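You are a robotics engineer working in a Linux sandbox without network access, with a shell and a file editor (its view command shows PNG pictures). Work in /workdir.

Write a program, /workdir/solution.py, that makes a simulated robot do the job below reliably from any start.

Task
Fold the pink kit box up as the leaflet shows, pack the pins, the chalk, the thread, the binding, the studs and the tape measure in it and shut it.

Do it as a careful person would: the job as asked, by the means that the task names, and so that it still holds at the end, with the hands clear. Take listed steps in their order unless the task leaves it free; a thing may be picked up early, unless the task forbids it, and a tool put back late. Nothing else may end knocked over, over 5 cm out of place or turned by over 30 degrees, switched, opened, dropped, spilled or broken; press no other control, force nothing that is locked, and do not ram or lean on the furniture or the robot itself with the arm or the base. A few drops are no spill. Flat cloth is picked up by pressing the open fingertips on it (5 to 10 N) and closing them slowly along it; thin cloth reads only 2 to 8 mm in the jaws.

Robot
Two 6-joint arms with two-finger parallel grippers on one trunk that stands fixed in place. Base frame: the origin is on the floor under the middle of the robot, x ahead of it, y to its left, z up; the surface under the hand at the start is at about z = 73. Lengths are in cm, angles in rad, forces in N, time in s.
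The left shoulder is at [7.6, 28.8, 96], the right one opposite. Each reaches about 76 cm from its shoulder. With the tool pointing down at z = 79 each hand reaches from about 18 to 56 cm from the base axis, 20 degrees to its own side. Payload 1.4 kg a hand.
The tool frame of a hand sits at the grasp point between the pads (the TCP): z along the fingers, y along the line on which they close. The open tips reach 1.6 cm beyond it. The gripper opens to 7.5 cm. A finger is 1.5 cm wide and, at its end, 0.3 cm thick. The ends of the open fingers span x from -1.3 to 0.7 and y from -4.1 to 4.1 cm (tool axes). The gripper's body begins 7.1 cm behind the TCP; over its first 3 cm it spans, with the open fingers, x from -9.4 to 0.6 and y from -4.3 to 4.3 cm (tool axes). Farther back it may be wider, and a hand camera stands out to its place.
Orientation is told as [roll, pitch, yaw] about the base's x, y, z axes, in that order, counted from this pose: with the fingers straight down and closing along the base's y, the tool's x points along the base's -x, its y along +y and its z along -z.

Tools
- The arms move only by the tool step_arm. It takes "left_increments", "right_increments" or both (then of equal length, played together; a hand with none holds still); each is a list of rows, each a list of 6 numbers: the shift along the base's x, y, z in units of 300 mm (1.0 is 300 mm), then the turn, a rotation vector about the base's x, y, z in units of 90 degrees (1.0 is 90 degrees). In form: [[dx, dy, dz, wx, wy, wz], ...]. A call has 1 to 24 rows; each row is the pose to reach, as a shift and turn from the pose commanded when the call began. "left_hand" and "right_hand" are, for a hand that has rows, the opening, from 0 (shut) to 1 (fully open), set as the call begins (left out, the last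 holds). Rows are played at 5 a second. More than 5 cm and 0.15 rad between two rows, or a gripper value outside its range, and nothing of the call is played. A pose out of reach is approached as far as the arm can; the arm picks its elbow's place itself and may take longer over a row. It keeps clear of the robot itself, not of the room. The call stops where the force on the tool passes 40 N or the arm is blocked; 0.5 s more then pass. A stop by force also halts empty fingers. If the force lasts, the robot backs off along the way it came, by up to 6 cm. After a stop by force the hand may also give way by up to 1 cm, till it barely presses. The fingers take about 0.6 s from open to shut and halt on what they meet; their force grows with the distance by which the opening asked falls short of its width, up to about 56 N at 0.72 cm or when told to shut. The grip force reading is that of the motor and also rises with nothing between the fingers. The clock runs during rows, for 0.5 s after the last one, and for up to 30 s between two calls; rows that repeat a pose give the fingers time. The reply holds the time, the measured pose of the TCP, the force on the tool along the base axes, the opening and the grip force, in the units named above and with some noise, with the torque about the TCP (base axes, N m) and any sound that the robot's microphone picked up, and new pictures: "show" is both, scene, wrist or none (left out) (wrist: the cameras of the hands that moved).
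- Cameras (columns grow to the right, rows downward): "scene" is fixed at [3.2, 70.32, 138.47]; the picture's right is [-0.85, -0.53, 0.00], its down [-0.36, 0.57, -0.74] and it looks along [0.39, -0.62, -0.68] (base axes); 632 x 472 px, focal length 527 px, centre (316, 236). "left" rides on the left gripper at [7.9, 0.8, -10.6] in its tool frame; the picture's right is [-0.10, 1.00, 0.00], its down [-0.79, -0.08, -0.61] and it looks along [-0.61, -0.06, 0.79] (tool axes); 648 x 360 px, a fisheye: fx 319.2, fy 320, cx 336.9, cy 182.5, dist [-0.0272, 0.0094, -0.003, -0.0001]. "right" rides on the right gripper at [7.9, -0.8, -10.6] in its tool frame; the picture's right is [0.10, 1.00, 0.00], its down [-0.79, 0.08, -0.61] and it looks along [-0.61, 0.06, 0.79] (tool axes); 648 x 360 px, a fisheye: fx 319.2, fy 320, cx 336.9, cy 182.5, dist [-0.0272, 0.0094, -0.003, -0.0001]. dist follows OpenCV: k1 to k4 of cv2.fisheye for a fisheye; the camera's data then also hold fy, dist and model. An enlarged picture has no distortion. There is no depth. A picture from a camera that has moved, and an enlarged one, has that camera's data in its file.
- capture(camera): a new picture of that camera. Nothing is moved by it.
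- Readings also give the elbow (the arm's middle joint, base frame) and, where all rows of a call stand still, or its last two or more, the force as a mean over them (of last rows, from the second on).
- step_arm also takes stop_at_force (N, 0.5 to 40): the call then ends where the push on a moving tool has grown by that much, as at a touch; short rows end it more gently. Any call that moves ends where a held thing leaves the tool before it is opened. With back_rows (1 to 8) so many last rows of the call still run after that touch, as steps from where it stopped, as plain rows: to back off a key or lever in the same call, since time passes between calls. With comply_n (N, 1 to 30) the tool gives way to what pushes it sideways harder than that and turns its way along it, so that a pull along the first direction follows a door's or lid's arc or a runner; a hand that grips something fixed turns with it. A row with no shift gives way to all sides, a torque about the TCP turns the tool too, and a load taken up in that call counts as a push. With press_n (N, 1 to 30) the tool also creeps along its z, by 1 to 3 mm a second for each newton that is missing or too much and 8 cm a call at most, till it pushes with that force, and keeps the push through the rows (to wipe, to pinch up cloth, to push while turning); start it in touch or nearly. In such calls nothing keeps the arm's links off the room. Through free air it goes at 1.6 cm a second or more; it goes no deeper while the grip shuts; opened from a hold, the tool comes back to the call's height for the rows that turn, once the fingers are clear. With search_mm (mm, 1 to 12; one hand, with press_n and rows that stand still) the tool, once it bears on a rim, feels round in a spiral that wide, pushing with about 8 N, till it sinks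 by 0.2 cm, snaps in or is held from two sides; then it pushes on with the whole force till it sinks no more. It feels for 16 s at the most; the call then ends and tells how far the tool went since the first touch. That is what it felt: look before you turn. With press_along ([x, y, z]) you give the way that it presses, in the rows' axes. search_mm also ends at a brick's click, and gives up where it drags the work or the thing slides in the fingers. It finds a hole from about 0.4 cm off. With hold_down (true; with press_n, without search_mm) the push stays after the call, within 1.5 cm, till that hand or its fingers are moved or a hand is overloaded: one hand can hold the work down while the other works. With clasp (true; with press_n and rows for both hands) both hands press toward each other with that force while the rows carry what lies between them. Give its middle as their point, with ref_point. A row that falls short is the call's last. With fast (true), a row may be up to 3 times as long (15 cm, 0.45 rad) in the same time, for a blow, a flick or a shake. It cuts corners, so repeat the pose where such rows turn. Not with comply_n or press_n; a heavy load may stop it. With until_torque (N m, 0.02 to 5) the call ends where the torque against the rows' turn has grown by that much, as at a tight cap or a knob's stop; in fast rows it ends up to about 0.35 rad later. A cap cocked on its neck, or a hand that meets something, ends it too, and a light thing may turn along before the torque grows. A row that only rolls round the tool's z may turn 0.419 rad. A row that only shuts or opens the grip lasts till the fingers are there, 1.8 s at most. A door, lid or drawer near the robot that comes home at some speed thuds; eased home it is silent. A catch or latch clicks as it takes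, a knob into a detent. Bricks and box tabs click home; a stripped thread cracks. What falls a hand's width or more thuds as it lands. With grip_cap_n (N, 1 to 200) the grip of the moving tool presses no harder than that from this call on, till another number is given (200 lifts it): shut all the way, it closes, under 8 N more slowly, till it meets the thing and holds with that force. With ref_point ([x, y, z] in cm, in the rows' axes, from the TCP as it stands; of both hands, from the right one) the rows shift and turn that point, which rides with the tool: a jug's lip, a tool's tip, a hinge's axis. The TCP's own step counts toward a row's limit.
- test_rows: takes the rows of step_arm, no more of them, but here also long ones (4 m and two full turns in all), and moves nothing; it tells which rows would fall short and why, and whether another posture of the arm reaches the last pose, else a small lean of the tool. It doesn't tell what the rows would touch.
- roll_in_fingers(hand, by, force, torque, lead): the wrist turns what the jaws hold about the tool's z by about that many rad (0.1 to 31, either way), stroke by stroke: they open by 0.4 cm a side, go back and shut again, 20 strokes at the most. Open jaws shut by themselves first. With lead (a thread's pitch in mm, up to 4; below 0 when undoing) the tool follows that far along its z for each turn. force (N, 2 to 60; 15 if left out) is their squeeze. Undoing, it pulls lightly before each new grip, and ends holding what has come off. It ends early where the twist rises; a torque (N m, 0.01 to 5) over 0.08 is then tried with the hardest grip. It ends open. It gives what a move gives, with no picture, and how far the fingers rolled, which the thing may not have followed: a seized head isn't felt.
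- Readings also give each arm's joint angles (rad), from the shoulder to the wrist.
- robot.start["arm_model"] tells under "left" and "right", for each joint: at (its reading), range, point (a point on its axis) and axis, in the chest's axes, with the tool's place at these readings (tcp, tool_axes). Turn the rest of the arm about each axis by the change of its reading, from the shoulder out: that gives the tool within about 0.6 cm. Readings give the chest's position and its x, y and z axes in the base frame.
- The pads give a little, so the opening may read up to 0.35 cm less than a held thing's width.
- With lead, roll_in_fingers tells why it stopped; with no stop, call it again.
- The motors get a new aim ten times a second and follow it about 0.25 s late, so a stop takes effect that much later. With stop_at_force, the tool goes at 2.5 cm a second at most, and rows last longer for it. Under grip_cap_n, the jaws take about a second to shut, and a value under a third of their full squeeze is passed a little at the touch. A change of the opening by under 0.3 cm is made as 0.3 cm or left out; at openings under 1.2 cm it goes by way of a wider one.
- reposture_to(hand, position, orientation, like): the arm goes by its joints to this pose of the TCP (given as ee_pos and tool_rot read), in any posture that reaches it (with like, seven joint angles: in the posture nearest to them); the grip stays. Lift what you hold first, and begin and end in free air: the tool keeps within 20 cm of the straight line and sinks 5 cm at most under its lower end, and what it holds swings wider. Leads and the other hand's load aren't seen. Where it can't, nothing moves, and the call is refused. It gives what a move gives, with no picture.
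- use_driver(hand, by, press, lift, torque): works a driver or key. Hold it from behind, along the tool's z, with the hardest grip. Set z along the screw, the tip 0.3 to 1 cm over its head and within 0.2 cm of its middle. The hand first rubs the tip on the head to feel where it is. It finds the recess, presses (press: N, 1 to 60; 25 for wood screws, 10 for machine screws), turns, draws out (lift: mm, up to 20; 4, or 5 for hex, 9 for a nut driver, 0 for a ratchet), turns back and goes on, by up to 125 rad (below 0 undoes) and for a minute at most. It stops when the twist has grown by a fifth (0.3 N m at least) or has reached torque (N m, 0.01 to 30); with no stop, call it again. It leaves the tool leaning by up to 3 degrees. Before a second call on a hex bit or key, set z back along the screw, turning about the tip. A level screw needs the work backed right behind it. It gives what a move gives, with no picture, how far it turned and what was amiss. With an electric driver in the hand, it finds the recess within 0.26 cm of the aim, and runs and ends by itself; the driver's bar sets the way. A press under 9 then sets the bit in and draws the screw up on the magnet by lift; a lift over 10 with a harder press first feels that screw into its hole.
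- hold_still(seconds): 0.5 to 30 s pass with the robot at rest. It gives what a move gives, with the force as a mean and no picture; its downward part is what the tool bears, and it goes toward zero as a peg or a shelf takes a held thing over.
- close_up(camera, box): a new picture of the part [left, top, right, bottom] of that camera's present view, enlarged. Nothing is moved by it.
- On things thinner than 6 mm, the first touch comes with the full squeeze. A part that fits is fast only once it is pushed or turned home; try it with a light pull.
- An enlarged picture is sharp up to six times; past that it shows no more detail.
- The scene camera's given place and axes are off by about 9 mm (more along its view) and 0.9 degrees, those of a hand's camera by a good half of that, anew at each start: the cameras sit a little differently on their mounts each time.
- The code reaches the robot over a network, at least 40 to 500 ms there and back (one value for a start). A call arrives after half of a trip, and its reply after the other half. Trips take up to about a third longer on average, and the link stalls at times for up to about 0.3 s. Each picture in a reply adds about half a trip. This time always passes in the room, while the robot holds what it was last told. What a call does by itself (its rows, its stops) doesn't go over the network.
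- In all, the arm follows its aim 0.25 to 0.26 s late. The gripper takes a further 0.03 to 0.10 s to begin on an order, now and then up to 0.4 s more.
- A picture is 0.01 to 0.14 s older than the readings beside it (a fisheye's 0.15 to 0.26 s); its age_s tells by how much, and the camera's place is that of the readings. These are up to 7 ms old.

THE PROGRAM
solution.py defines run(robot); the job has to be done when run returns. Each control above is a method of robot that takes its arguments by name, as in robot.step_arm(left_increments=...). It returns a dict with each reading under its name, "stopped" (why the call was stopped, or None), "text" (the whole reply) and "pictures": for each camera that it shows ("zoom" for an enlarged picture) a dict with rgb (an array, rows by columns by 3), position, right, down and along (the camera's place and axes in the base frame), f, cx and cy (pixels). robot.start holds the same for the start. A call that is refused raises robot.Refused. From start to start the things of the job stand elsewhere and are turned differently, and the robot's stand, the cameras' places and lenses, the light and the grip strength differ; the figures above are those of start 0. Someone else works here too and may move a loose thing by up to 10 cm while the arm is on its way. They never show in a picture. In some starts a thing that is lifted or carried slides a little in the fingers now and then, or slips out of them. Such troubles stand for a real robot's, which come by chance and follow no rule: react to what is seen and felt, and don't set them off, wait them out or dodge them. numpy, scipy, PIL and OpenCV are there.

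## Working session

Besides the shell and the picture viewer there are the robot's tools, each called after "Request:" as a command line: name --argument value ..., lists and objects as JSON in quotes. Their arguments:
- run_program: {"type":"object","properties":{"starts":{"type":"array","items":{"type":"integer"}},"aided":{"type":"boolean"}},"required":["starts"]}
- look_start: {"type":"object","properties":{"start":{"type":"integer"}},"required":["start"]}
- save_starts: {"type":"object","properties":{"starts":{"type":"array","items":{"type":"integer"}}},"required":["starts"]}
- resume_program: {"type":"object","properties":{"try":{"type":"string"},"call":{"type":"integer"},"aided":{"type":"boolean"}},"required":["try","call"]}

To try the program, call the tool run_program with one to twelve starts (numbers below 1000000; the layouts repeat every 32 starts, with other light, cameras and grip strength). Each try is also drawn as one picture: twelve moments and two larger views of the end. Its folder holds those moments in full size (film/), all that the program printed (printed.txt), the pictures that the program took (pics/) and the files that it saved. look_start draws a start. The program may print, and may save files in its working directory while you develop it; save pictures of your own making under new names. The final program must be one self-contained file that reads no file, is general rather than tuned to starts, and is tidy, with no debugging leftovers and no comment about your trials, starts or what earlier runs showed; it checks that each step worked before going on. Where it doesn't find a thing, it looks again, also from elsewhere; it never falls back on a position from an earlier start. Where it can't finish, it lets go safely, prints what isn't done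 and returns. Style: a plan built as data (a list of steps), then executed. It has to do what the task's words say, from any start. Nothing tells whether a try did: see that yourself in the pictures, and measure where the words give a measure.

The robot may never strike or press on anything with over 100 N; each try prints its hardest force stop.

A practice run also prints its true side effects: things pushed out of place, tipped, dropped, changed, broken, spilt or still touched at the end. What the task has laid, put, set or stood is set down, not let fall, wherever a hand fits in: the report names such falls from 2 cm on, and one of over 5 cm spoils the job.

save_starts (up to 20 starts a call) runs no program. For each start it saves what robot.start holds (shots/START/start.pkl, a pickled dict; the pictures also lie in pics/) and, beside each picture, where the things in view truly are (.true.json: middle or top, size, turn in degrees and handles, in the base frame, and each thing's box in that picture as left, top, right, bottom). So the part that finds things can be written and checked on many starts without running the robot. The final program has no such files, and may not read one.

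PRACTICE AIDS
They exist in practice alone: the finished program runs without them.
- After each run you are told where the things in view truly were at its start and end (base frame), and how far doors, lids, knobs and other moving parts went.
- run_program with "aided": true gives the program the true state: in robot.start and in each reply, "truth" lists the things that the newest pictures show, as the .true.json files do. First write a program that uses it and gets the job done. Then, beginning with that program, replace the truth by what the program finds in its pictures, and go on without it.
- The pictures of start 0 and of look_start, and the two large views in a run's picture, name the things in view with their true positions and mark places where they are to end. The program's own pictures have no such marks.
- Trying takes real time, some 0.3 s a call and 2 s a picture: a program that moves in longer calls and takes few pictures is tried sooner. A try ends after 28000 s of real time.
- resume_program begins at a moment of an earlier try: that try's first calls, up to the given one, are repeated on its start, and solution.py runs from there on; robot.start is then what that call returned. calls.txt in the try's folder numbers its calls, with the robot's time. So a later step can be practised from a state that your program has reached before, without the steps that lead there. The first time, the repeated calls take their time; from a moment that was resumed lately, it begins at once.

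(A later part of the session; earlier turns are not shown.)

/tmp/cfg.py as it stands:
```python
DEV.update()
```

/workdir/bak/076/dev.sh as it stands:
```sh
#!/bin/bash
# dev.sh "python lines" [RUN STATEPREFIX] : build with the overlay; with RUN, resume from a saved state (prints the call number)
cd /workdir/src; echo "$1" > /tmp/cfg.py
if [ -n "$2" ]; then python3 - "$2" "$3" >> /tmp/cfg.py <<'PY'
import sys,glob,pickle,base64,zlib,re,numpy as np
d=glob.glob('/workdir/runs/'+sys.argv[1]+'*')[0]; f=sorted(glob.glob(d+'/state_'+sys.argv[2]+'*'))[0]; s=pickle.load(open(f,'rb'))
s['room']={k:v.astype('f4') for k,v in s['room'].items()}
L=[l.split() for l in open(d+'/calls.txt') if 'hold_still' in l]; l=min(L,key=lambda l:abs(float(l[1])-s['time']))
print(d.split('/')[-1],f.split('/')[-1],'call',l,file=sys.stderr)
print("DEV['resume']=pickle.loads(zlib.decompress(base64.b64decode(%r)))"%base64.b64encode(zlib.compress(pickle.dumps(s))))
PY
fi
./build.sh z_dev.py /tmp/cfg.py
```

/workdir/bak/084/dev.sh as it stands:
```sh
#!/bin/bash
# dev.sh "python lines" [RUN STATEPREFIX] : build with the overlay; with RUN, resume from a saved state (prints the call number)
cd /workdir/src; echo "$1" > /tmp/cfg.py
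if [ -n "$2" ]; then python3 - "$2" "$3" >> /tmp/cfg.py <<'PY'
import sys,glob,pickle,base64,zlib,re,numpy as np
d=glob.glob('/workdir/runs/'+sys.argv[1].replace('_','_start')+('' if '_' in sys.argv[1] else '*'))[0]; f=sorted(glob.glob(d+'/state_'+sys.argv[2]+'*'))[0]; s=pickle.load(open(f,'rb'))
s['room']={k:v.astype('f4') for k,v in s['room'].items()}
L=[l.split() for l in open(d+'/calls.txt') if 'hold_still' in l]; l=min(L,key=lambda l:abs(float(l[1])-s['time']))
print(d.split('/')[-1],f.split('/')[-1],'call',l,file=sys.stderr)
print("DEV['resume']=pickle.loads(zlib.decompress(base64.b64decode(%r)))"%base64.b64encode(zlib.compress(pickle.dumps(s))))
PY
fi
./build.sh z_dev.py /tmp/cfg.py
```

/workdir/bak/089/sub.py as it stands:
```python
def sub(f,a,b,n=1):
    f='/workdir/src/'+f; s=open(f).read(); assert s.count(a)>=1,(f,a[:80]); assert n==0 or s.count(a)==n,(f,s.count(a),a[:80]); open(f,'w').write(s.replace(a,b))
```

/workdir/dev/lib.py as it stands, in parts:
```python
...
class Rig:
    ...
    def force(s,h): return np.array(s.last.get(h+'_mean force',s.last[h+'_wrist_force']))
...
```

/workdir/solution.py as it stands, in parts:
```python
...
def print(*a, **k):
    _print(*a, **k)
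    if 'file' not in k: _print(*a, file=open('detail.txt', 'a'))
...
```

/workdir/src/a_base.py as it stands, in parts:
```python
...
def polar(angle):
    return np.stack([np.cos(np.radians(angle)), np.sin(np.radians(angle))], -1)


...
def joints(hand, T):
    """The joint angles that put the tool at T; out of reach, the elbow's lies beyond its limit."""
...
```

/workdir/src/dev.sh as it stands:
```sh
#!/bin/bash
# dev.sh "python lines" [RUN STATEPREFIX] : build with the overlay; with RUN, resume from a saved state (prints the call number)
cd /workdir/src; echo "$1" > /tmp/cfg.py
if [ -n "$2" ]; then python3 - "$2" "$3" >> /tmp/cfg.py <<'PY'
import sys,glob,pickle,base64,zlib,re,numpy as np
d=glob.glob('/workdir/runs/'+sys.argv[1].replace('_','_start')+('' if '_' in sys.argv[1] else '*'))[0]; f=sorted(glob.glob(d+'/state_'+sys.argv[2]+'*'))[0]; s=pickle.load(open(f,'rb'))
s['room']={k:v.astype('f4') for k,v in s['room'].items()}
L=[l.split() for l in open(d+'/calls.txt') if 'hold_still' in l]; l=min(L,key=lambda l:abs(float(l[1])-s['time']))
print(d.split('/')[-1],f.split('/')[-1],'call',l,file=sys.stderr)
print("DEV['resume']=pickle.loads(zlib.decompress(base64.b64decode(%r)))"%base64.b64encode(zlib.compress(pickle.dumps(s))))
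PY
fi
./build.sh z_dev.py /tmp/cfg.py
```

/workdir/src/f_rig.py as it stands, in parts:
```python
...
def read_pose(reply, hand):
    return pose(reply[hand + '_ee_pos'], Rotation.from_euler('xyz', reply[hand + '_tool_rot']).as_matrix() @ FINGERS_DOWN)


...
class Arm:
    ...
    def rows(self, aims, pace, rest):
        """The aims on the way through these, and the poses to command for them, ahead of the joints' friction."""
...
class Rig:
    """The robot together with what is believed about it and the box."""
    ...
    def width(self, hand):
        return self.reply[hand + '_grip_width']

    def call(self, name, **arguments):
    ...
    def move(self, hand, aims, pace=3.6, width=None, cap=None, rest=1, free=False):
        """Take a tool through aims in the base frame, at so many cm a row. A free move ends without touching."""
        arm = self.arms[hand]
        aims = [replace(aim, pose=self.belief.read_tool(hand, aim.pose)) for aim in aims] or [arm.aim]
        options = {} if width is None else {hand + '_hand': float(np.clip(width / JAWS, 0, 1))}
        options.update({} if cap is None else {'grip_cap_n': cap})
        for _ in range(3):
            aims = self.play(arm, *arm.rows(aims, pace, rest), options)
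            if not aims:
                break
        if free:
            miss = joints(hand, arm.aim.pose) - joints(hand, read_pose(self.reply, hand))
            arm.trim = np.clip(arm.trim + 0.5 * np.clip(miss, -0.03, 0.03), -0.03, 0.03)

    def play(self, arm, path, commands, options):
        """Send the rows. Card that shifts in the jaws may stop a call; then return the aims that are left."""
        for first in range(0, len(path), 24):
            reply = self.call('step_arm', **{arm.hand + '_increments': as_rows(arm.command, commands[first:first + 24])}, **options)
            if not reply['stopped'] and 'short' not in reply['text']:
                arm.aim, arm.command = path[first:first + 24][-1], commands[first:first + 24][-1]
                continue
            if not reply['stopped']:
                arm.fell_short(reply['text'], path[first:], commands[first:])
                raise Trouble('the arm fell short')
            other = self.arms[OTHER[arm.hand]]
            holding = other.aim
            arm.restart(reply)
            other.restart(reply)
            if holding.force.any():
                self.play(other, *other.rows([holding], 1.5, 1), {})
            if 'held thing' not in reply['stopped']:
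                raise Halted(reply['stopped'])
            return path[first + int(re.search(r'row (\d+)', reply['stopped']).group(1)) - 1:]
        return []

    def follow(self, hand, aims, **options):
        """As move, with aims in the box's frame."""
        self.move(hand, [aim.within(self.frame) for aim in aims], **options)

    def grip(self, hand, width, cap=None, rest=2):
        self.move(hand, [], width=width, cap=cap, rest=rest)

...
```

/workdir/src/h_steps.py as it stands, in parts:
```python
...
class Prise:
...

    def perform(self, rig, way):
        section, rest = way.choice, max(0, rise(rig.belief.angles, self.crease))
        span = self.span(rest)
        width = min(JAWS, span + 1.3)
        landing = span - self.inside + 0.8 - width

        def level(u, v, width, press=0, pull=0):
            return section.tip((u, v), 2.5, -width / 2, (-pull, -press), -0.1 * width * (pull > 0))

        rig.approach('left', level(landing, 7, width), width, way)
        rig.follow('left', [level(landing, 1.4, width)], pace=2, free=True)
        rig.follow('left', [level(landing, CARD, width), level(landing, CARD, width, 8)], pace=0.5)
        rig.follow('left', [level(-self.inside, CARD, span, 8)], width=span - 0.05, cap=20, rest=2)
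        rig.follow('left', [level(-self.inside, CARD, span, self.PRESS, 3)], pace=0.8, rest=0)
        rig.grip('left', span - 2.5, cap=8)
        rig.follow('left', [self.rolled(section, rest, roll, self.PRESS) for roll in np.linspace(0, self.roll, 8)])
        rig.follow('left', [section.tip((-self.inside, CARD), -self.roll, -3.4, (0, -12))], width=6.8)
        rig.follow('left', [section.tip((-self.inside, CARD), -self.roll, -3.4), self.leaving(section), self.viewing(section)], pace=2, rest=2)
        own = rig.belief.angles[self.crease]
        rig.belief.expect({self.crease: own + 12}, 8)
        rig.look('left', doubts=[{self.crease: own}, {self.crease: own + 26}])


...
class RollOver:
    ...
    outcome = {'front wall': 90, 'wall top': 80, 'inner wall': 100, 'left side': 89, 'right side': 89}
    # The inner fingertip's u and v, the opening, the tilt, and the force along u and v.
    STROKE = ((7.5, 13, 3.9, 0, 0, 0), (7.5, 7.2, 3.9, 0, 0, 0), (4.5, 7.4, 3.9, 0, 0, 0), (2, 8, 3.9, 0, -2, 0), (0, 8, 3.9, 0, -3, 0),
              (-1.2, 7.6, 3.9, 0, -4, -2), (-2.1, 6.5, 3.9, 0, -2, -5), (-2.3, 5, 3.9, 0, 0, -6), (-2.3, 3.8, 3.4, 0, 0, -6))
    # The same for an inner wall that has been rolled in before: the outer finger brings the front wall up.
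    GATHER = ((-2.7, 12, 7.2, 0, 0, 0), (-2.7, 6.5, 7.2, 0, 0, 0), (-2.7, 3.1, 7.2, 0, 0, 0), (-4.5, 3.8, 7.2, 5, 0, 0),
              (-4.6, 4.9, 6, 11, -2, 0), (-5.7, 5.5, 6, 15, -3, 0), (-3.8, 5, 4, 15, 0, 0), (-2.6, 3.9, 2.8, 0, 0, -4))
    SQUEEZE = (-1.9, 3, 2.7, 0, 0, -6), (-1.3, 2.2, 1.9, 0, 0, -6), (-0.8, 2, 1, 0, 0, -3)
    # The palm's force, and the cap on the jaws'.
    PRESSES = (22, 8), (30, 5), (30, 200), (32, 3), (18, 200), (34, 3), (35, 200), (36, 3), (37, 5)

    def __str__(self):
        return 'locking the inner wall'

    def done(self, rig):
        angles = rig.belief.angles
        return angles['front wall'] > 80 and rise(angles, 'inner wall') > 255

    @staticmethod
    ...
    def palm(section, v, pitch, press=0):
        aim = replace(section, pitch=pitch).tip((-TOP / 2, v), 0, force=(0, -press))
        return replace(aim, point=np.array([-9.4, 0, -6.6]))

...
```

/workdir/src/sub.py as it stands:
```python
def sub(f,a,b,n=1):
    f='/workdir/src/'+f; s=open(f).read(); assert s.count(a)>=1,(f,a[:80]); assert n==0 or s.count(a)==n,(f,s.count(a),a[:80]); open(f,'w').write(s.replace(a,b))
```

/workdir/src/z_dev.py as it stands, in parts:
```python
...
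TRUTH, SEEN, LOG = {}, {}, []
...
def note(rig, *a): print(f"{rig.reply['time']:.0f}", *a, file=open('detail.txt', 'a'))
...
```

```bash
cd /workdir; src/dev.sh "DEV.update(stop=9,once=1,trace=[8],only=('wall','front ear','side'),cams=('scene',),zooms=30,zoomhand=('left',),hands=HANDS)" 088_54 08; grep -n "def perform" -A32 solution.py | sed -n '/way.choice, rig.clicks/,/sprung)/p' | cut -c1-150
```

```text
2479 ../solution.py
1851-        (section, stages), clicks = way.choice, rig.clicks
1852-        rig.hold_down(way, 18)
1853-        rig.approach('left', way.left[0], stages[0][2], way)
1854-        rig.rehearse(way)
1855-        rig.follow('left', [way.left[1]], pace=2, free=True)
1856-        for width, run in groupby(stages[2:], lambda stage: stage[2]):
1857-            rig.follow('left', [self.stroke(section, *stage) for stage in run], pace=0.9 if width > 3.5 else 0.4, width=width, cap=200, rest=2)
1858-        rig.grip('left', 0, rest=5)
1859-        rig.grip('left', 1.3)
1860-        rig.follow('left', [self.palm(section, 2.6, 0), self.palm(section, 2.6, 24)])
1861-        rig.grip('left', 0, cap=12, rest=5)
1862-        for press, cap in self.PRESSES:
1863-            if rig.clicks < clicks + 2:
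1864-                with suppress(Halted):
1865-                    rig.follow('left', [self.palm(section, 1.5, 24, press)], pace=0.5, width=0, cap=cap, rest=18)
1866-        rig.follow('left', [self.palm(section, 2.5, 24)], pace=2)
1867-        rig.grip('left', 3 if rig.clicks > clicks else JAWS)
1868-        rig.follow('left', [self.palm(section, 9, 24), self.palm(section, 10, 0)], pace=2, rest=2)
1869-        rig.lift_holder(way)
1870-        sprung = [{'front wall': wall, 'wall top': 39, 'inner wall': 73} for wall in (53, 35, 70)]
1871-        rig.belief.expect(self.outcome, 4)
1872-        rig.look('left', 'right', 'scene', doubts=[] if rig.clicks >= clicks + 2 else sprung)088_start54 state_08_0774.4.pkl call ['326', '774.4', 's', 'hold_still']
```

Request:
resume_program --try "088_start54" --call 326 --aided true

```text
start 54: the program ran to its end; ended at 843 s after 78 calls; force stops 0; side effects: none; picture: runs/089_start54/film.png
truly, at the start (base frame, cm): pink kit box middle [51.9, 24.2, 73.1], turned -15.0 degrees; pins middle [47.0, -24.7, 74.8], turned 176.0 degrees; pink kit box inside top [51.9, 24.4, 73.3], turned -15.0 degrees; chalk middle [38.9, -14.4, 74.7], turned 166.0 degrees; thread middle [49.7, -6.9, 74.8], turned 180.0 degrees; binding middle [40.2, -5.5, 74.8], turned 169.0 degrees; studs middle [37.5, -23.3, 74.8], turned 172.0 degrees; tape measure middle [48.2, -15.8, 74.8], turned 172.0 degrees; pink kit box left front ear middle [36.5, 17.1, 73.1], turned to -0.0 degrees (shut 90.0, open 0.0); pink kit box inner wall middle [47.8, 8.7, 73.1], turned to -0.0 degrees (shut 90.0, open 0.0); pink kit box wall top middle [48.5, 11.3, 73.1], turned to -0.0 degrees (shut 90.0, open 0.0); pink kit box front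 wall middle [49.2, 14.0, 73.1], turned to -0.0 degrees (shut 90.0, open 0.0); small work board middle [43.6, -15.1, 73.4], turned 172.0 degrees; pink kit box left side middle [39.2, 27.5, 73.1], turned to 0.0 degrees (shut 90.0, open 0.0); pink kit box left back ear middle [41.9, 37.7, 73.1], turned to 0.0 degrees (shut 90.0, open 0.0); pink kit box right front ear middle [61.8, 10.5, 73.1], turned to -0.0 degrees (shut 90.0, open 0.0)
truly, at the end (base frame, cm): pink kit box middle [38.8, 32.6, 73.1], turned -179.0 degrees; pins middle [47.0, -24.7, 74.8], turned 176.0 degrees; pink kit box inside top [38.8, 32.4, 73.3], turned -179.0 degrees; chalk middle [38.8, -14.4, 74.7], turned 166.0 degrees; thread middle [49.7, -6.9, 74.8], turned 180.0 degrees; binding middle [40.2, -5.5, 74.8], turned 169.0 degrees; studs middle [37.5, -23.3, 74.8], turned 172.0 degrees; tape measure middle [48.1, -15.8, 74.8], turned 172.0 degrees; pink kit box wall top middle [38.6, 40.4, 78.0], turned to 80.5 degrees (shut 90.0, open 0.0); pink kit box right front ear middle [30.9, 40.3, 75.6], turned to 89.6 degrees (shut 90.0, open 0.0); pink kit box inner wall middle [38.6, 40.1, 75.7], turned to 98.5 degrees (shut 90.0, open 0.0); pink kit box front wall middle [38.6, 40.8, 75.6], turned to 89.5 degrees (shut 90.0, open 0.0); pink kit box right back ear middle [28.0, 21.9, 75.5], turned to -6.1 degrees (shut 90.0, open 0.0); pink kit box right side middle [28.1, 32.4, 75.6], turned to 88.8 degrees (shut 90.0, open 0.0); pink kit box back wall middle [38.9, 22.0, 73.2], turned to 0.1 degrees (shut 90.0, open 0.0); pink kit box left back ear middle [50.0, 22.3, 75.5], turned to -7.2 degrees (shut 90.0, open 0.0)
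truly, parts that move: pink kit box left front ear turns from 90 (shut) to 0 (open) degrees: -0 at the start, -18.2 to 147.4 on the way, 89.6 at the end; pink kit box inner wall turns from 90 (shut) to 0 (open) degrees: -0 at the start, -0.2 to 126.1 on the way, 98.5 at the end; pink kit box wall top turns from 90 (shut) to 0 (open) degrees: -0 at the start, -0.3 to 82 on the way, 80.5 at the end; pink kit box front wall turns from 90 (shut) to 0 (open) degrees: -0 at the start, -0.2 to 90.6 on the way, 89.5 at the end; pink kit box left side turns from 90 (shut) to 0 (open) degrees: 0 at the start, 0 to 144.1 on the way, 88.8 at the end; pink kit box left back ear turns from 90 (shut) to 0 (open) degrees: 0 at the start, -18.6 to 0.2 on the way, -7.2 at the end; pink kit box right front ear turns from 90 (shut) to 0 (open) degrees: -0 at the start, -17.1 to 154.9 on the way, 89.6 at the end; pink kit box back wall turns from 90 (shut) to 0 (open) degrees: -0 at the start, -1.1 to 0.2 on the way, 0.1 at the end
stopped
cpu 8
```

```bash
cd /workdir; awk '$2>795 && $2<880' runs/088_start54/calls.txt | cut -c1-120 | awk '{printf "%s %s %s; ", $1,$2,$4}'; echo; ./det 089_54 | cut -c1-200
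```

```text
332 796.0 step_arm; 333 796.0 capture; 334 796.3 test_rows; 335 797.6 step_arm; 336 802.5 step_arm; 337 804.2 step_arm; 338 805.8 step_arm; 339 808.1 step_arm; 340 809.2 step_arm; 341 811.6 step_arm; 342 814.1 step_arm; 343 815.3 step_arm; 344 817.1 step_arm; 345 819.2 step_arm; 346 821.0 step_arm; 347 822.7 step_arm; 348 828.6 step_arm; 349 830.4 step_arm; 350 835.4 step_arm; 351 839.7 step_arm; 352 844.1 step_arm; 353 849.5 step_arm; 354 850.2 step_arm; 355 855.6 step_arm; 356 856.6 step_arm; 357 861.0 step_arm; 358 865.4 step_arm; 359 869.8 step_arm; 360 871.5 step_arm; 361 873.3 step_arm; 362 875.9 step_arm; 363 877.8 step_arm; 364 877.9 capture; 365 878.0 capture; 366 878.1 capture; 
776 == 8 locking the inner wall ([5.0, -8.2], 1, 0) 0.9
786 see r 0.88 (38,33,-178) e[-1. 0. 0.5]
788 * hold:1442 [-1. 0.] -179.0 fw=49 ls=84 rfe=93 bw=0 rs=86 l: F[-1 -1 1] w3.0 off[-0.2 -0. -0.1] r: F[1 2 1] w0.0 off[0.5 0.4 -1.2]
793 * hold:1443 [-1. -0.1] -179.0 fw=49 ls=84 rfe=93 bw=0 rs=86 l: F[0 0 1] w3.0 off[-0.2 0. -0.1] r: F[-2 -1 10] w0.0 off[0.2 0.2 -0.3]
796 see l 0.75 (38,33,-179) e[-1. 0. 0.5]
798 * perf:1855 [-1. 0.] -179.0 iw=22 wt=1 fw=49 ls=84 rfe=93 bw=0 rs=86 l: F[0 0 2] w3.91 off[0.2 0. 0. ] r: F[-1 -2 11] w0.0 off[0.2 0.2 -0.3]
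803 * perf:1857 [-1.1 0. ] -179.0 lfe=91 iw=90 wt=15 fw=91 rfe=93 bw=0 rs=86 l: F[0 0 7] w3.91 off[0.1 0.3 -0.1] r: F[-2 -2 9] w0.0 off[0.2 0.2 -0.3]
805 * perf:1857 [-1.1 0. ] -179.0 lfe=90 iw=116 wt=13 fw=89 rfe=91 bw=0 rs=86 l: F[0 0 6] w3.42 off[0.1 0.4 -0.2] r: F[0 -2 10] w0.0 off[0.2 0.2 -0.3]
807 * perf:1857 [-1.1 0. ] -179.0 lfe=90 iw=123 wt=14 fw=90 rfe=90 bw=0 rs=86 l: F[0 0 7] w2.7 off[0.2 0.4 0.1] r: F[-1 -2 11] w0.0 off[0.1 0.2 -0.3]
809 * perf:1857 [-1.1 0. ] -179.0 lfe=90 iw=126 wt=23 fw=90 rfe=90 bw=0 rs=86 l: F[1 2 12] w1.98 off[0.3 0.4 0.7] r: F[-1 -2 11] w0.0 off[0.1 0.2 -0.3]
811 * perf:1857 [-1.1 0. ] -179.0 lfe=90 iw=124 wt=43 fw=90 rfe=90 bw=0 rs=87 l: F[-1 -1 9] w1.22 off[0.2 0.2 0.9] r: F[-1 0 10] w0.0 off[0.1 0.2 -0.3]
813 * perf:1858 [-1.1 0. ] -179.0 lfe=90 iw=123 wt=56 fw=91 rfe=90 bw=0 rs=88 l: F[1 1 9] w0.8 off[0.2 0. 0.7] r: F[0 -1 10] w0.0 off[0.1 0.2 -0.3]
814 * perf:1859 [-1.1 0. ] -179.0 lfe=90 iw=123 wt=47 fw=90 rfe=90 bw=0 rs=88 l: F[2 0 7] w1.25 off[0.2 0.1 0.4] r: F[-1 0 10] w0.0 off[0.1 0.2 -0.3]
816 * perf:1860 [-1.1 0. ] -179.0 lfe=90 iw=122 wt=49 fw=90 rfe=90 bw=0 rs=88 l: F[4 1 0] w1.22 off[0.2 0.2 0.2] r: F[-1 -1 10] w0.0 off[0.2 0.2 -0.3]
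819 * perf:1861 [-1.1 0. ] -179.0 lfe=90 iw=122 wt=51 fw=90 rfe=90 bw=0 rs=88 l: F[2 0 1] w1.06 off[0.2 0.1 0.1] r: F[0 -1 10] w0.0 off[0.2 0.2 -0.3]
826 * perf:1865 [-1.1 0. ] -179.0 lfe=90 iw=119 wt=58 fw=90 rfe=90 bw=0 rs=88 l: F[-1 -1 22] w1.03 off[0.6 0.1 0.3] r: F[0 0 10] w0.0 off[0.1 0.2 -0.3]
831 ['heard: click, click']
831 * perf:1865 [-1.1 0. ] -179.0 lfe=90 iw=98 wt=82 fw=90 ls=89 rfe=90 bw=0 rs=89 l: F[2 0 28] w0.99 off[0.8 -0. -0.2] r: F[0 -2 11] w0.0 off[0.1 0.2 -0.3]
833 * perf:1866 [-1.1 0. ] -179.0 lfe=90 iw=98 wt=82 fw=90 ls=89 rfe=90 bw=0 rs=89 l: F[0 -1 -3] w0.99 off[0.4 -0.1 -0.4] r: F[0 0 11] w0.0 off[0.1 0.2 -0.3]
835 * perf:1867 [-1.1 0. ] -179.0 lfe=90 iw=98 wt=81 fw=90 ls=89 rfe=90 bw=0 rs=89 l: F[0 -1 0] w2.96 off[-0. -0. -0.] r: F[0 0 11] w0.0 off[0.1 0.2 -0.3]
838 * perf:1868 [-1.1 0. ] -179.0 lfe=90 iw=98 wt=81 fw=90 ls=89 rfe=90 bw=0 rs=89 l: F[-3 -1 0] w2.96 off[-0.1 0.1 0. ] r: F[0 -1 10] w0.0 off[0.1 0.2 -0.3]
841 * lift:1453 [-1.1 0. ] -179.0 lfe=90 iw=98 wt=80 fw=90 rfe=90 bw=0 rs=89 l: F[-4 -1 0] w2.96 off[-0.1 0.1 0. ] r: F[-4 -7 -1] w0.0 off[0.3 0.5 -0.1]
841 see lrs 0.94 (38,33,-179) e[-1. -0. 0.3] fw=89/90 wt=80/80 iw=100/98 ls=90/89?
stopped
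cpu 8
```

```bash
cd /workdir; cat > src/probe.py <<'EOF'
import cv2, numpy as np
def run(robot):
    T={}
    for c in ('scene','left','right'):
        r=robot.capture(camera=c); p=r['pictures'][c]; cv2.imwrite(f'p_{c}.png',p['rgb'][...,::-1])
        if c=='scene': P=p
        for t in r['truth']: T[t['name'].replace('pink kit box ','')]=t
    r=robot.hold_still(seconds=0.5)
    print({n:round(t['now']) for n,t in T.items() if 'now' in t}, T['pink kit box']['centre'],T['pink kit box']['yaw'],T['pink kit box']['tilt'])
    print({k:np.round(v,2).tolist() for k,v in r.items() if any(s in k for s in ('force','width','ee_pos','tool_rot'))})
    d=np.array(T.get('wall top',T['pink kit box'])['centre'])-P['position']; u=P['cx']+P['f']*(d@P['right'])/(d@P['along']); v=P['cy']+P['f']*(d@P['down'])/(d@P['along'])
    u,v=np.clip(u,110,520),np.clip(v,82,388)
    cv2.imwrite('p_zoom.png',robot.close_up(camera='scene',box=[int(u-110),int(v-82),int(u+110),int(v+82)])['pictures']['zoom']['rgb'][...,::-1])
EOF
cp src/probe.py solution.py
```

```text
(no output)
```

Request:
resume_program --try "088_start54" --call 352 --aided true

```text
start 54: the program ran to its end; ended at 846 s after 5 calls; force stops 0; side effects: kit box front is still touched; kit box inner is still touched; kit box roll is still touched; picture: runs/090_start54/film.png
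truly, at the start (base frame, cm): pink kit box middle [51.9, 24.2, 73.1], turned -15.0 degrees; pins middle [47.0, -24.7, 74.8], turned 176.0 degrees; pink kit box inside top [51.9, 24.4, 73.3], turned -15.0 degrees; chalk middle [38.9, -14.4, 74.7], turned 166.0 degrees; thread middle [49.7, -6.9, 74.8], turned 180.0 degrees; binding middle [40.2, -5.5, 74.8], turned 169.0 degrees; studs middle [37.5, -23.3, 74.8], turned 172.0 degrees; tape measure middle [48.2, -15.8, 74.8], turned 172.0 degrees; pink kit box left front ear middle [36.5, 17.1, 73.1], turned to -0.0 degrees (shut 90.0, open 0.0); pink kit box inner wall middle [47.8, 8.7, 73.1], turned to -0.0 degrees (shut 90.0, open 0.0); pink kit box wall top middle [48.5, 11.3, 73.1], turned to -0.0 degrees (shut 90.0, open 0.0); pink kit box front wall middle [49.2, 14.0, 73.1], turned to -0.0 degrees (shut 90.0, open 0.0); small work board middle [43.6, -15.1, 73.4], turned 172.0 degrees; pink kit box left side middle [39.2, 27.5, 73.1], turned to 0.0 degrees (shut 90.0, open 0.0); pink kit box left back ear middle [41.9, 37.7, 73.1], turned to 0.0 degrees (shut 90.0, open 0.0); pink kit box right front ear middle [61.8, 10.5, 73.1], turned to -0.0 degrees (shut 90.0, open 0.0)
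truly, at the end (base frame, cm): pink kit box middle [39.0, 32.6, 73.2], turned -179.0 degrees; pink kit box inside top [39.0, 32.4, 73.3], turned -179.0 degrees; chalk middle [38.8, -14.4, 74.7], turned 166.0 degrees; thread middle [49.7, -6.9, 74.8], turned 180.0 degrees; binding middle [40.2, -5.5, 74.8], turned 169.0 degrees; tape measure middle [48.1, -15.8, 74.8], turned 172.0 degrees; pink kit box right front ear middle [31.0, 40.2, 75.7], turned to 90.0 degrees (shut 90.0, open 0.0); pink kit box inner wall middle [38.8, 40.1, 75.9], turned to 118.6 degrees (shut 90.0, open 0.0); pink kit box front wall middle [38.8, 40.7, 75.6], turned to 90.5 degrees (shut 90.0, open 0.0); pink kit box wall top middle [38.8, 40.4, 78.1], turned to 60.9 degrees (shut 90.0, open 0.0); pink kit box back wall middle [39.2, 22.0, 73.2], turned to -0.4 degrees (shut 90.0, open 0.0); pink kit box right side middle [28.3, 32.3, 75.6], turned to 88.0 degrees (shut 90.0, open 0.0); pink kit box right back ear middle [28.2, 21.8, 75.6], turned to -6.0 degrees (shut 90.0, open 0.0); pink kit box left side middle [49.7, 32.8, 75.6], turned to 88.0 degrees (shut 90.0, open 0.0); pink kit box lid middle [39.5, 11.9, 73.2], turned to -0.1 degrees (shut 90.0, open 0.0); pink kit box left back ear middle [50.3, 22.3, 75.6], turned to -7.2 degrees (shut 90.0, open 0.0)
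truly, parts that move: pink kit box left front ear turns from 90 (shut) to 0 (open) degrees: -0 at the start, -0 to 91.4 on the way, 90 at the end; pink kit box inner wall turns from 90 (shut) to 0 (open) degrees: -0 at the start, -0 to 126.3 on the way, 118.6 at the end; pink kit box wall top turns from 90 (shut) to 0 (open) degrees: -0 at the start, -0 to 60.9 on the way, 60.9 at the end; pink kit box front wall turns from 90 (shut) to 0 (open) degrees: -0 at the start, -0 to 90.6 on the way, 90.5 at the end; pink kit box left side turns from 90 (shut) to 0 (open) degrees: 0 at the start, 0 to 88 on the way, 88 at the end; pink kit box left back ear turns from 90 (shut) to 0 (open) degrees: 0 at the start, -7.2 to 0 on the way, -7.2 at the end; pink kit box right front ear turns from 90 (shut) to 0 (open) degrees: -0 at the start, -0 to 92.6 on the way, 90 at the end; pink kit box right back ear turns from 90 (shut) to 0 (open) degrees: -6.1 at the start, -6.1 to -6 on the way, -6 at the end
{'right front ear': 90, 'inner wall': 119, 'front wall': 90, 'wall top': 61, 'back wall': 0, 'right side': 88, 'right back ear': -6, 'left front ear': 90, 'left side': 88, 'lid': 0, 'left back ear': -7} [39.0, 32.6, 73.2] -179.0 0
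{'left_ee_pos': [33.22, 40.6, 75.1], 'left_tool_rot': [0.01, 0.4, 0.0], 'left_wrist_force': [-2.3, -0.8, 30.7], 'left_mean force': [-1.86, -0.13, 30.32], 'left_grip_width': 0.84, 'left_grasp_force': 30.2, 'right_ee_pos': [34.47, 27.73, 76.1], 'right_tool_rot': [0.47, 0.28, -0.54], 'right_wrist_force': [-0.8, 0.0, -0.1], 'right_mean force': [0.08, -0.02, -0.19], 'right_grip_width': 0.0, 'right_grasp_force': 42.3}
```

```bash
cd /workdir; ./pz runs/090_start54/p_zoom.png runs/090_start54/p_left.png runs/090_start54/p_right.png runs/090_start54/p_scene.png
```

```text
--
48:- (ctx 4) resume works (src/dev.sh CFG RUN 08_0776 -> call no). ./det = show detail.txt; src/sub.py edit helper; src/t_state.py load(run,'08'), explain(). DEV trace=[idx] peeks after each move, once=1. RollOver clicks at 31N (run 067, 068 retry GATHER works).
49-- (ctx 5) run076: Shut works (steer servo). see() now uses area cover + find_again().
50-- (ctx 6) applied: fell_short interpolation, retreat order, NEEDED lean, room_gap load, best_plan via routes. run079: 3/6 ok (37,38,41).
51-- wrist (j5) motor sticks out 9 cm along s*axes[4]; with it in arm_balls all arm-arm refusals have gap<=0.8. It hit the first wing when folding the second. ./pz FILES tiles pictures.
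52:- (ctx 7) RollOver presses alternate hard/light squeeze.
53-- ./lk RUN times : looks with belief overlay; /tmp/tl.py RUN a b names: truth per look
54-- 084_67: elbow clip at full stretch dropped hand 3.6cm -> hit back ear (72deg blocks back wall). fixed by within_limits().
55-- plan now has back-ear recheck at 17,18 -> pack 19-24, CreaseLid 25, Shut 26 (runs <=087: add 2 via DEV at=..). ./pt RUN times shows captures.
```

View /tmp/a.png

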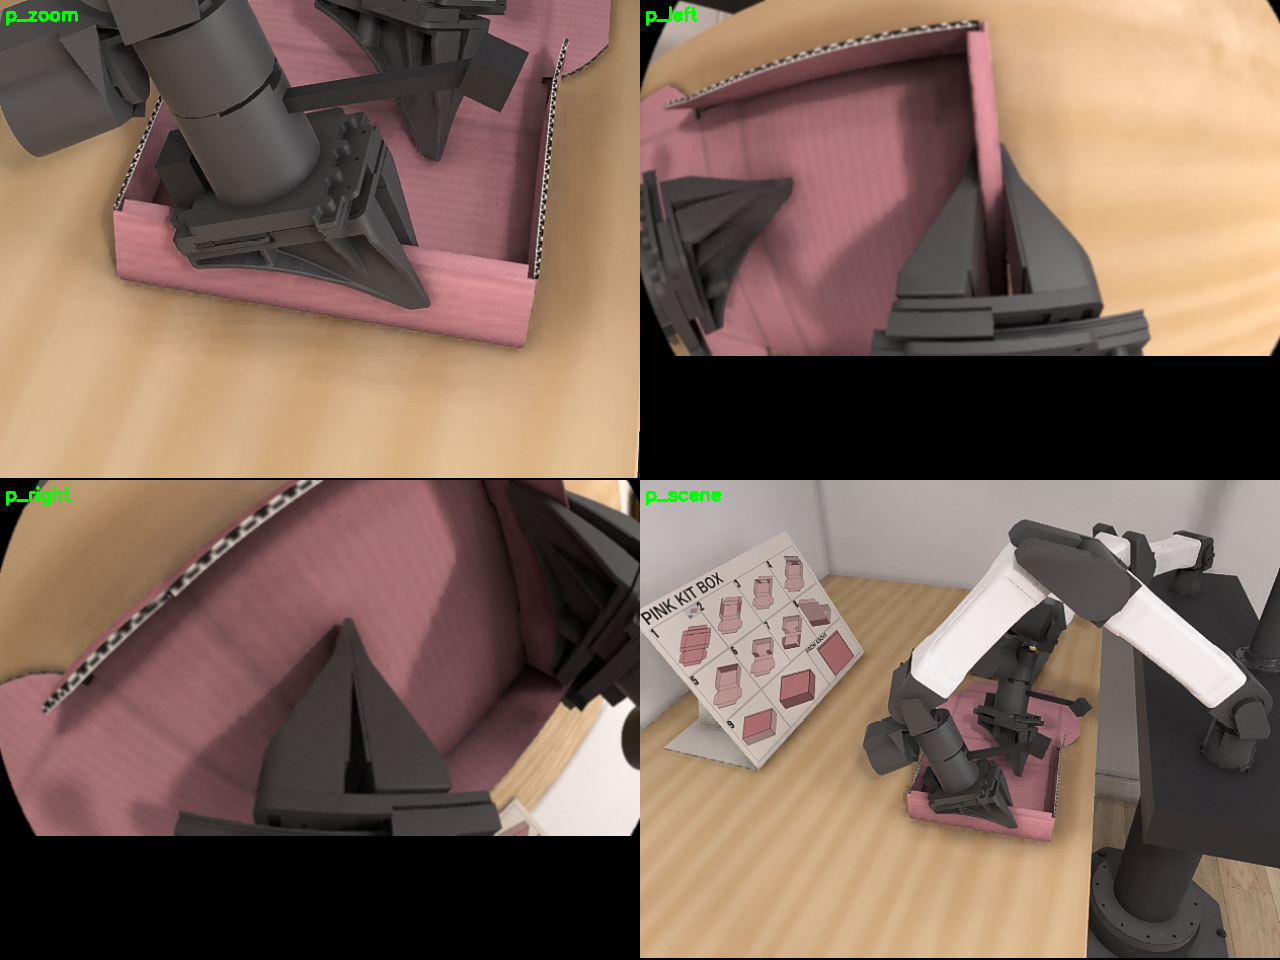

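```bash
cd /workdir/src; cat > /tmp/e1.py <<'EOF'
import sys; sys.path.insert(0,'/workdir/src')
from sub import sub
sub('f_rig.py','''        for _ in range(3):
            aims = self.play(arm, *arm.rows(aims, pace, rest), options)
            if not aims:
                break
        if free:
            miss = joints(hand, arm.aim.pose) - joints(hand, read_pose(self.reply, hand))
            arm.trim = np.clip(arm.trim + 0.5 * np.clip(miss, -0.03, 0.03), -0.03, 0.03)

''','''        self.pursue(arm, aims, pace, rest, options)
        if free:
            miss = joints(hand, arm.aim.pose) - joints(hand, read_pose(self.reply, hand))
            arm.trim = np.clip(arm.trim + 0.5 * np.clip(miss, -0.03, 0.03), -0.03, 0.03)

    def pursue(self, arm, aims, pace, rest, options):
        for _ in range(4):
            aims = aims and self.play(arm, *arm.rows(aims, pace, rest), options)

''')
sub('f_rig.py',"self.play(other, *other.rows([holding], 1.5, 1), {})","self.pursue(other, [holding], 1.5, 1, {})")
sub('h_steps.py','''        rig.grip('left', 0, cap=12, rest=5)
        for press, cap in self.PRESSES:
            if rig.clicks < clicks + 2:
                with suppress(Halted):
                    rig.follow('left', [self.palm(section, 1.5, 24, press)], pace=0.5, width=0, cap=cap, rest=18)
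''','''        for width, press in self.PRESSES:
            if rig.clicks < clicks + 2:
                with suppress(Halted):
                    rig.follow('left', [self.palm(section, 2, 24)], pace=1, width=1.3)
                    rig.grip('left', width, rest=4)
                    rig.follow('left', [self.palm(section, 1.5, 24, press)], pace=0.5, rest=10)
''')
sub('h_steps.py','''    # The palm's force, and the cap on the jaws'.
    PRESSES = (22, 8), (30, 5), (30, 200), (32, 3), (18, 200), (34, 3), (35, 200), (36, 3), (37, 5)
''','''    # The opening, which sets how far from the front wall the tabs come down, and the palm's force.
    PRESSES = (0.9, 30), (0.95, 30)
''')
EOF
python3 /tmp/e1.py; cat > /tmp/roll.py <<'EOF'
_mv=Rig.move
def mv(self,hand,aims,**kw):
    try: _mv(self,hand,aims,**kw)
    finally:
      if hand=='left' and (kw.get('rest') in (4,10)) and getattr(self,'begun',0):
        self.call('capture',camera='scene'); self.call('capture',camera='left'); a,b,c=(TRUTH[n]['now'] for n in ('front wall','wall top','inner wall'))
        note(self,'press' if kw['rest']==10 else f"set {kw.get('width')}",a,b,c,'tab',round(-4.82*polar(a)[0]*1-0.66*polar(a+b)[0]-4.9*polar(a+b+c)[0],2),'w',self.width('left'),self.reply['left_grasp_force'],'F',self.reply['left_wrist_force'],'R',self.reply['right_wrist_force'][2])
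Rig.move=mv
EOF
./dev.sh "DEV.update(stop=9,once=1); RollOver.PRESSES=[(w,31) for w in (0.6,0.7,0.75,0.8,0.85,0.9,0.95,1.0,1.05)]
$(cat /tmp/roll.py)" 088_54 08
```

```text
2489 ../solution.py088_start54 state_08_0774.4.pkl call ['326', '774.4', 's', 'hold_still']
```

Request:
resume_program --try "088_start54" --call 326 --aided true

```text
start 54: the program ran to its end; ended at 866 s after 55 calls; force stops 0; side effects: none; picture: runs/091_start54/film.png
truly, at the start (base frame, cm): pink kit box middle [51.9, 24.2, 73.1], turned -15.0 degrees; pins middle [47.0, -24.7, 74.8], turned 176.0 degrees; pink kit box inside top [51.9, 24.4, 73.3], turned -15.0 degrees; chalk middle [38.9, -14.4, 74.7], turned 166.0 degrees; thread middle [49.7, -6.9, 74.8], turned 180.0 degrees; binding middle [40.2, -5.5, 74.8], turned 169.0 degrees; studs middle [37.5, -23.3, 74.8], turned 172.0 degrees; tape measure middle [48.2, -15.8, 74.8], turned 172.0 degrees; pink kit box left front ear middle [36.5, 17.1, 73.1], turned to -0.0 degrees (shut 90.0, open 0.0); pink kit box inner wall middle [47.8, 8.7, 73.1], turned to -0.0 degrees (shut 90.0, open 0.0); pink kit box wall top middle [48.5, 11.3, 73.1], turned to -0.0 degrees (shut 90.0, open 0.0); pink kit box front wall middle [49.2, 14.0, 73.1], turned to -0.0 degrees (shut 90.0, open 0.0); small work board middle [43.6, -15.1, 73.4], turned 172.0 degrees; pink kit box left side middle [39.2, 27.5, 73.1], turned to 0.0 degrees (shut 90.0, open 0.0); pink kit box left back ear middle [41.9, 37.7, 73.1], turned to 0.0 degrees (shut 90.0, open 0.0); pink kit box right front ear middle [61.8, 10.5, 73.1], turned to -0.0 degrees (shut 90.0, open 0.0)
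truly, at the end (base frame, cm): pink kit box middle [38.7, 32.6, 73.1], turned -179.0 degrees; pins middle [47.0, -24.7, 74.8], turned 176.0 degrees; pink kit box inside top [38.7, 32.4, 73.3], turned -179.0 degrees; chalk middle [38.8, -14.4, 74.7], turned 166.0 degrees; thread middle [49.7, -6.9, 74.8], turned 180.0 degrees; binding middle [40.2, -5.5, 74.8], turned 169.0 degrees; studs middle [37.5, -23.3, 74.8], turned 172.0 degrees; tape measure middle [48.1, -15.8, 74.8], turned 172.0 degrees; pink kit box wall top middle [38.6, 40.4, 78.0], turned to 78.3 degrees (shut 90.0, open 0.0); pink kit box right front ear middle [30.8, 40.3, 75.6], turned to 89.6 degrees (shut 90.0, open 0.0); pink kit box right back ear middle [27.8, 21.9, 75.5], turned to -6.0 degrees (shut 90.0, open 0.0); pink kit box inner wall middle [38.6, 40.1, 75.7], turned to 100.7 degrees (shut 90.0, open 0.0); pink kit box front wall middle [38.5, 40.8, 75.6], turned to 89.5 degrees (shut 90.0, open 0.0); pink kit box right side middle [28.0, 32.4, 75.6], turned to 88.8 degrees (shut 90.0, open 0.0); pink kit box back wall middle [38.8, 22.0, 73.2], turned to 0.0 degrees (shut 90.0, open 0.0); pink kit box left back ear middle [49.9, 22.2, 75.5], turned to -7.2 degrees (shut 90.0, open 0.0)
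truly, parts that move: pink kit box left front ear turns from 90 (shut) to 0 (open) degrees: -0 at the start, -0 to 90.9 on the way, 89.6 at the end; pink kit box inner wall turns from 90 (shut) to 0 (open) degrees: -0 at the start, -0 to 127.5 on the way, 100.7 at the end; pink kit box wall top turns from 90 (shut) to 0 (open) degrees: -0 at the start, -0 to 80.3 on the way, 78.3 at the end; pink kit box front wall turns from 90 (shut) to 0 (open) degrees: -0 at the start, -0 to 90.6 on the way, 89.5 at the end; pink kit box left side turns from 90 (shut) to 0 (open) degrees: 0 at the start, 0 to 84.4 on the way, 84.4 at the end; pink kit box left back ear turns from 90 (shut) to 0 (open) degrees: 0 at the start, -7.2 to 0 on the way, -7.2 at the end; pink kit box right front ear turns from 90 (shut) to 0 (open) degrees: -0 at the start, -0 to 92.6 on the way, 89.6 at the end; pink kit box right back ear turns from 90 (shut) to 0 (open) degrees: -6.1 at the start, -6.1 to -6 on the way, -6 at the end
stopped
cpu 8
```

```bash
cd /workdir; ./det 091_54
```

```text
776 == 8 locking the inner wall ([5.0, -8.2], 1, 0) 0.9
786 see r 0.89 (38,33,-179) e[-1. 0. 0.5]
797 see l 0.77 (38,33,-179) e[-1.1 -0. 0.4]
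806 STOP stopped in row 3 (left hand): the held thing left the tool []
813 STOP stopped in row 4 (left hand): the held thing left the tool []
815 STOP stopped in row 2 (left hand): the held thing left the tool []
829 set 0.6 90.6 57.1 122.1 tab 0.63 w 0.84 36.1 F [-1.3, -1.0, 1.8] R 9.7
835 press 90.5 59.4 120.0 tab 0.62 w 0.84 37.0 F [13.5, 1.7, 28.7] R 9.7
839 set 0.7 90.4 62.5 117.2 tab 0.61 w 0.84 27.3 F [0.2, 0.0, 0.4] R 9.6
845 press 90.4 62.5 117.2 tab 0.61 w 0.84 27.2 F [2.8, 0.6, 28.8] R 9.7
848 ['heard: click, click']
850 set 0.75 89.7 80.0 100.4 tab 0.62 w 0.87 33.9 F [2.1, 0.9, -0.1] R 9.8
856 press 90.5 80.0 100.5 tab 0.61 w 0.87 33.6 F [6.0, 1.9, 27.4] R 9.1
864 see lrs 0.94 (38,33,-179) e[-1. -0. 0.2] fw=89/90 wt=80/78 iw=100/101 ls=90/84?
stopped
cpu 8
```

```bash
cd /workdir/src; cat > /tmp/e1.py <<'EOF'
import sys; sys.path.insert(0,'/workdir/src')
from sub import sub
sub('h_steps.py','''        for width, press in self.PRESSES:
            if rig.clicks < clicks + 2:
                with suppress(Halted):
                    rig.follow('left', [self.palm(section, 2, 24)], pace=1, width=1.3)
                    rig.grip('left', width, rest=4)
                    rig.follow('left', [self.palm(section, 1.5, 24, press)], pace=0.5, rest=10)
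''','''        for press in self.PRESSES:
            if rig.clicks < clicks + 2:
                with suppress(Halted):
                    self.seat(rig, section, press)
''')
sub('h_steps.py','''    # The opening, which sets how far from the front wall the tabs come down, and the palm's force.
    PRESSES = (0.9, 30), (0.95, 30)
''','''    PRESSES = 30, 30, 33, 33, 36, 36
''')
sub('h_steps.py','''    def perform(self, rig, way):
        (section, stages), clicks''','''    def seat(self, rig, section, press):
        """Squeeze the walls together, press, and ease the jaws, so that the tabs slide along the floor into their slots."""
        rig.follow('left', [self.palm(section, 2.2, 24)], pace=1)
        rig.grip('left', 0, rest=4)
        rig.follow('left', [self.palm(section, 1.5, 24, press)], pace=0.5, rest=3)
        rig.grip('left', 1.22, rest=10)

    def perform(self, rig, way):
        (section, stages), clicks''')
EOF
python3 /tmp/e1.py; sed -i 's/in (4,10)/in (3,4,10)/; s/.press. if kw\[.rest.\]==10/"press" if kw["rest"]==3/' /tmp/roll.py; ./dev.sh "DEV.update(stop=9,once=1)
$(cat /tmp/roll.py)" 088_54 08
```

```text
2493 ../solution.py088_start54 state_08_0774.4.pkl call ['326', '774.4', 's', 'hold_still']
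```

Request:
resume_program --try "088_start54" --call 326 --aided true

```text
start 54: the program ran to its end; ended at 843 s after 40 calls; force stops 0; side effects: none; picture: runs/092_start54/film.png
truly, at the start (base frame, cm): pink kit box middle [51.9, 24.2, 73.1], turned -15.0 degrees; pins middle [47.0, -24.7, 74.8], turned 176.0 degrees; pink kit box inside top [51.9, 24.4, 73.3], turned -15.0 degrees; chalk middle [38.9, -14.4, 74.7], turned 166.0 degrees; thread middle [49.7, -6.9, 74.8], turned 180.0 degrees; binding middle [40.2, -5.5, 74.8], turned 169.0 degrees; studs middle [37.5, -23.3, 74.8], turned 172.0 degrees; tape measure middle [48.2, -15.8, 74.8], turned 172.0 degrees; pink kit box left front ear middle [36.5, 17.1, 73.1], turned to -0.0 degrees (shut 90.0, open 0.0); pink kit box inner wall middle [47.8, 8.7, 73.1], turned to -0.0 degrees (shut 90.0, open 0.0); pink kit box wall top middle [48.5, 11.3, 73.1], turned to -0.0 degrees (shut 90.0, open 0.0); pink kit box front wall middle [49.2, 14.0, 73.1], turned to -0.0 degrees (shut 90.0, open 0.0); small work board middle [43.6, -15.1, 73.4], turned 172.0 degrees; pink kit box left side middle [39.2, 27.5, 73.1], turned to 0.0 degrees (shut 90.0, open 0.0); pink kit box left back ear middle [41.9, 37.7, 73.1], turned to 0.0 degrees (shut 90.0, open 0.0); pink kit box right front ear middle [61.8, 10.5, 73.1], turned to -0.0 degrees (shut 90.0, open 0.0)
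truly, at the end (base frame, cm): pink kit box middle [38.8, 32.6, 73.1], turned -179.0 degrees; pins middle [47.0, -24.7, 74.8], turned 176.0 degrees; pink kit box inside top [38.8, 32.4, 73.3], turned -179.0 degrees; chalk middle [38.8, -14.4, 74.7], turned 166.0 degrees; thread middle [49.7, -6.9, 74.8], turned 180.0 degrees; binding middle [40.2, -5.5, 74.8], turned 169.0 degrees; studs middle [37.5, -23.3, 74.8], turned 172.0 degrees; tape measure middle [48.1, -15.8, 74.8], turned 172.0 degrees; pink kit box wall top middle [38.7, 40.4, 78.0], turned to 82.1 degrees (shut 90.0, open 0.0); pink kit box right front ear middle [30.9, 40.3, 75.6], turned to 89.6 degrees (shut 90.0, open 0.0); pink kit box right back ear middle [28.0, 21.9, 75.5], turned to -6.1 degrees (shut 90.0, open 0.0); pink kit box inner wall middle [38.7, 40.0, 75.7], turned to 96.9 degrees (shut 90.0, open 0.0); pink kit box front wall middle [38.7, 40.7, 75.6], turned to 89.5 degrees (shut 90.0, open 0.0); pink kit box right side middle [28.1, 32.4, 75.6], turned to 88.9 degrees (shut 90.0, open 0.0); pink kit box back wall middle [39.0, 22.0, 73.2], turned to 0.0 degrees (shut 90.0, open 0.0); pink kit box lid middle [39.1, 11.9, 73.2], turned to -0.0 degrees (shut 90.0, open 0.0)
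truly, parts that move: pink kit box left front ear turns from 90 (shut) to 0 (open) degrees: -0 at the start, -0 to 90.9 on the way, 89.6 at the end; pink kit box inner wall turns from 90 (shut) to 0 (open) degrees: -0 at the start, -0 to 125.8 on the way, 96.9 at the end; pink kit box wall top turns from 90 (shut) to 0 (open) degrees: -0 at the start, -0 to 82.3 on the way, 82.1 at the end; pink kit box front wall turns from 90 (shut) to 0 (open) degrees: -0 at the start, -0 to 90.6 on the way, 89.5 at the end; pink kit box left side turns from 90 (shut) to 0 (open) degrees: 0 at the start, 0 to 88.9 on the way, 88.9 at the end; pink kit box left back ear turns from 90 (shut) to 0 (open) degrees: 0 at the start, -7.2 to 0 on the way, -7.2 at the end; pink kit box right front ear turns from 90 (shut) to 0 (open) degrees: -0 at the start, -0 to 92.6 on the way, 89.6 at the end; pink kit box right back ear turns from 90 (shut) to 0 (open) degrees: -6.1 at the start, -6.1 to -6.1 on the way, -6.1 at the end
stopped
cpu 8
```

```bash
cd /workdir; ./det 092_54; src/dev.sh "DEV.update(stop=9,once=1)
$(cat /tmp/roll.py)" 088_51 08
```

```text
776 == 8 locking the inner wall ([5.0, -8.2], 1, 0) 0.9
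786 see r 0.90 (38,33,-179) e[-1. 0. 0.5]
796 see l 0.74 !rs52/105 (38,33,-179) e[-1.1 0.1 0.4]
808 STOP stopped in row 4 (left hand): the held thing left the tool []
812 STOP stopped in row 5 (left hand): the held thing left the tool []
826 set 0 90.6 57.2 122.1 tab 0.62 w 0.84 42.8 F [-2.8, -0.3, 0.8] R 9.9
830 press 90.6 58.7 120.6 tab 0.63 w 0.84 43.3 F [-1.1, -0.4, 28.3] R 9.7
833 ['heard: click, click']
833 set 1.22 90.5 82.3 96.8 tab 0.73 w 1.22 0.2 F [-0.1, 1.1, 27.3] R 10.7
842 see lrs 0.96 (38,33,-179) e[-0.9 -0.1 0.1] fw=89/90 wt=80/82 iw=100/97 ls=91/89
stopped
cpu 8
2493 ../solution.py088_start51 state_08_0747.6.pkl call ['279', '747.6', 's', 'hold_still']
```

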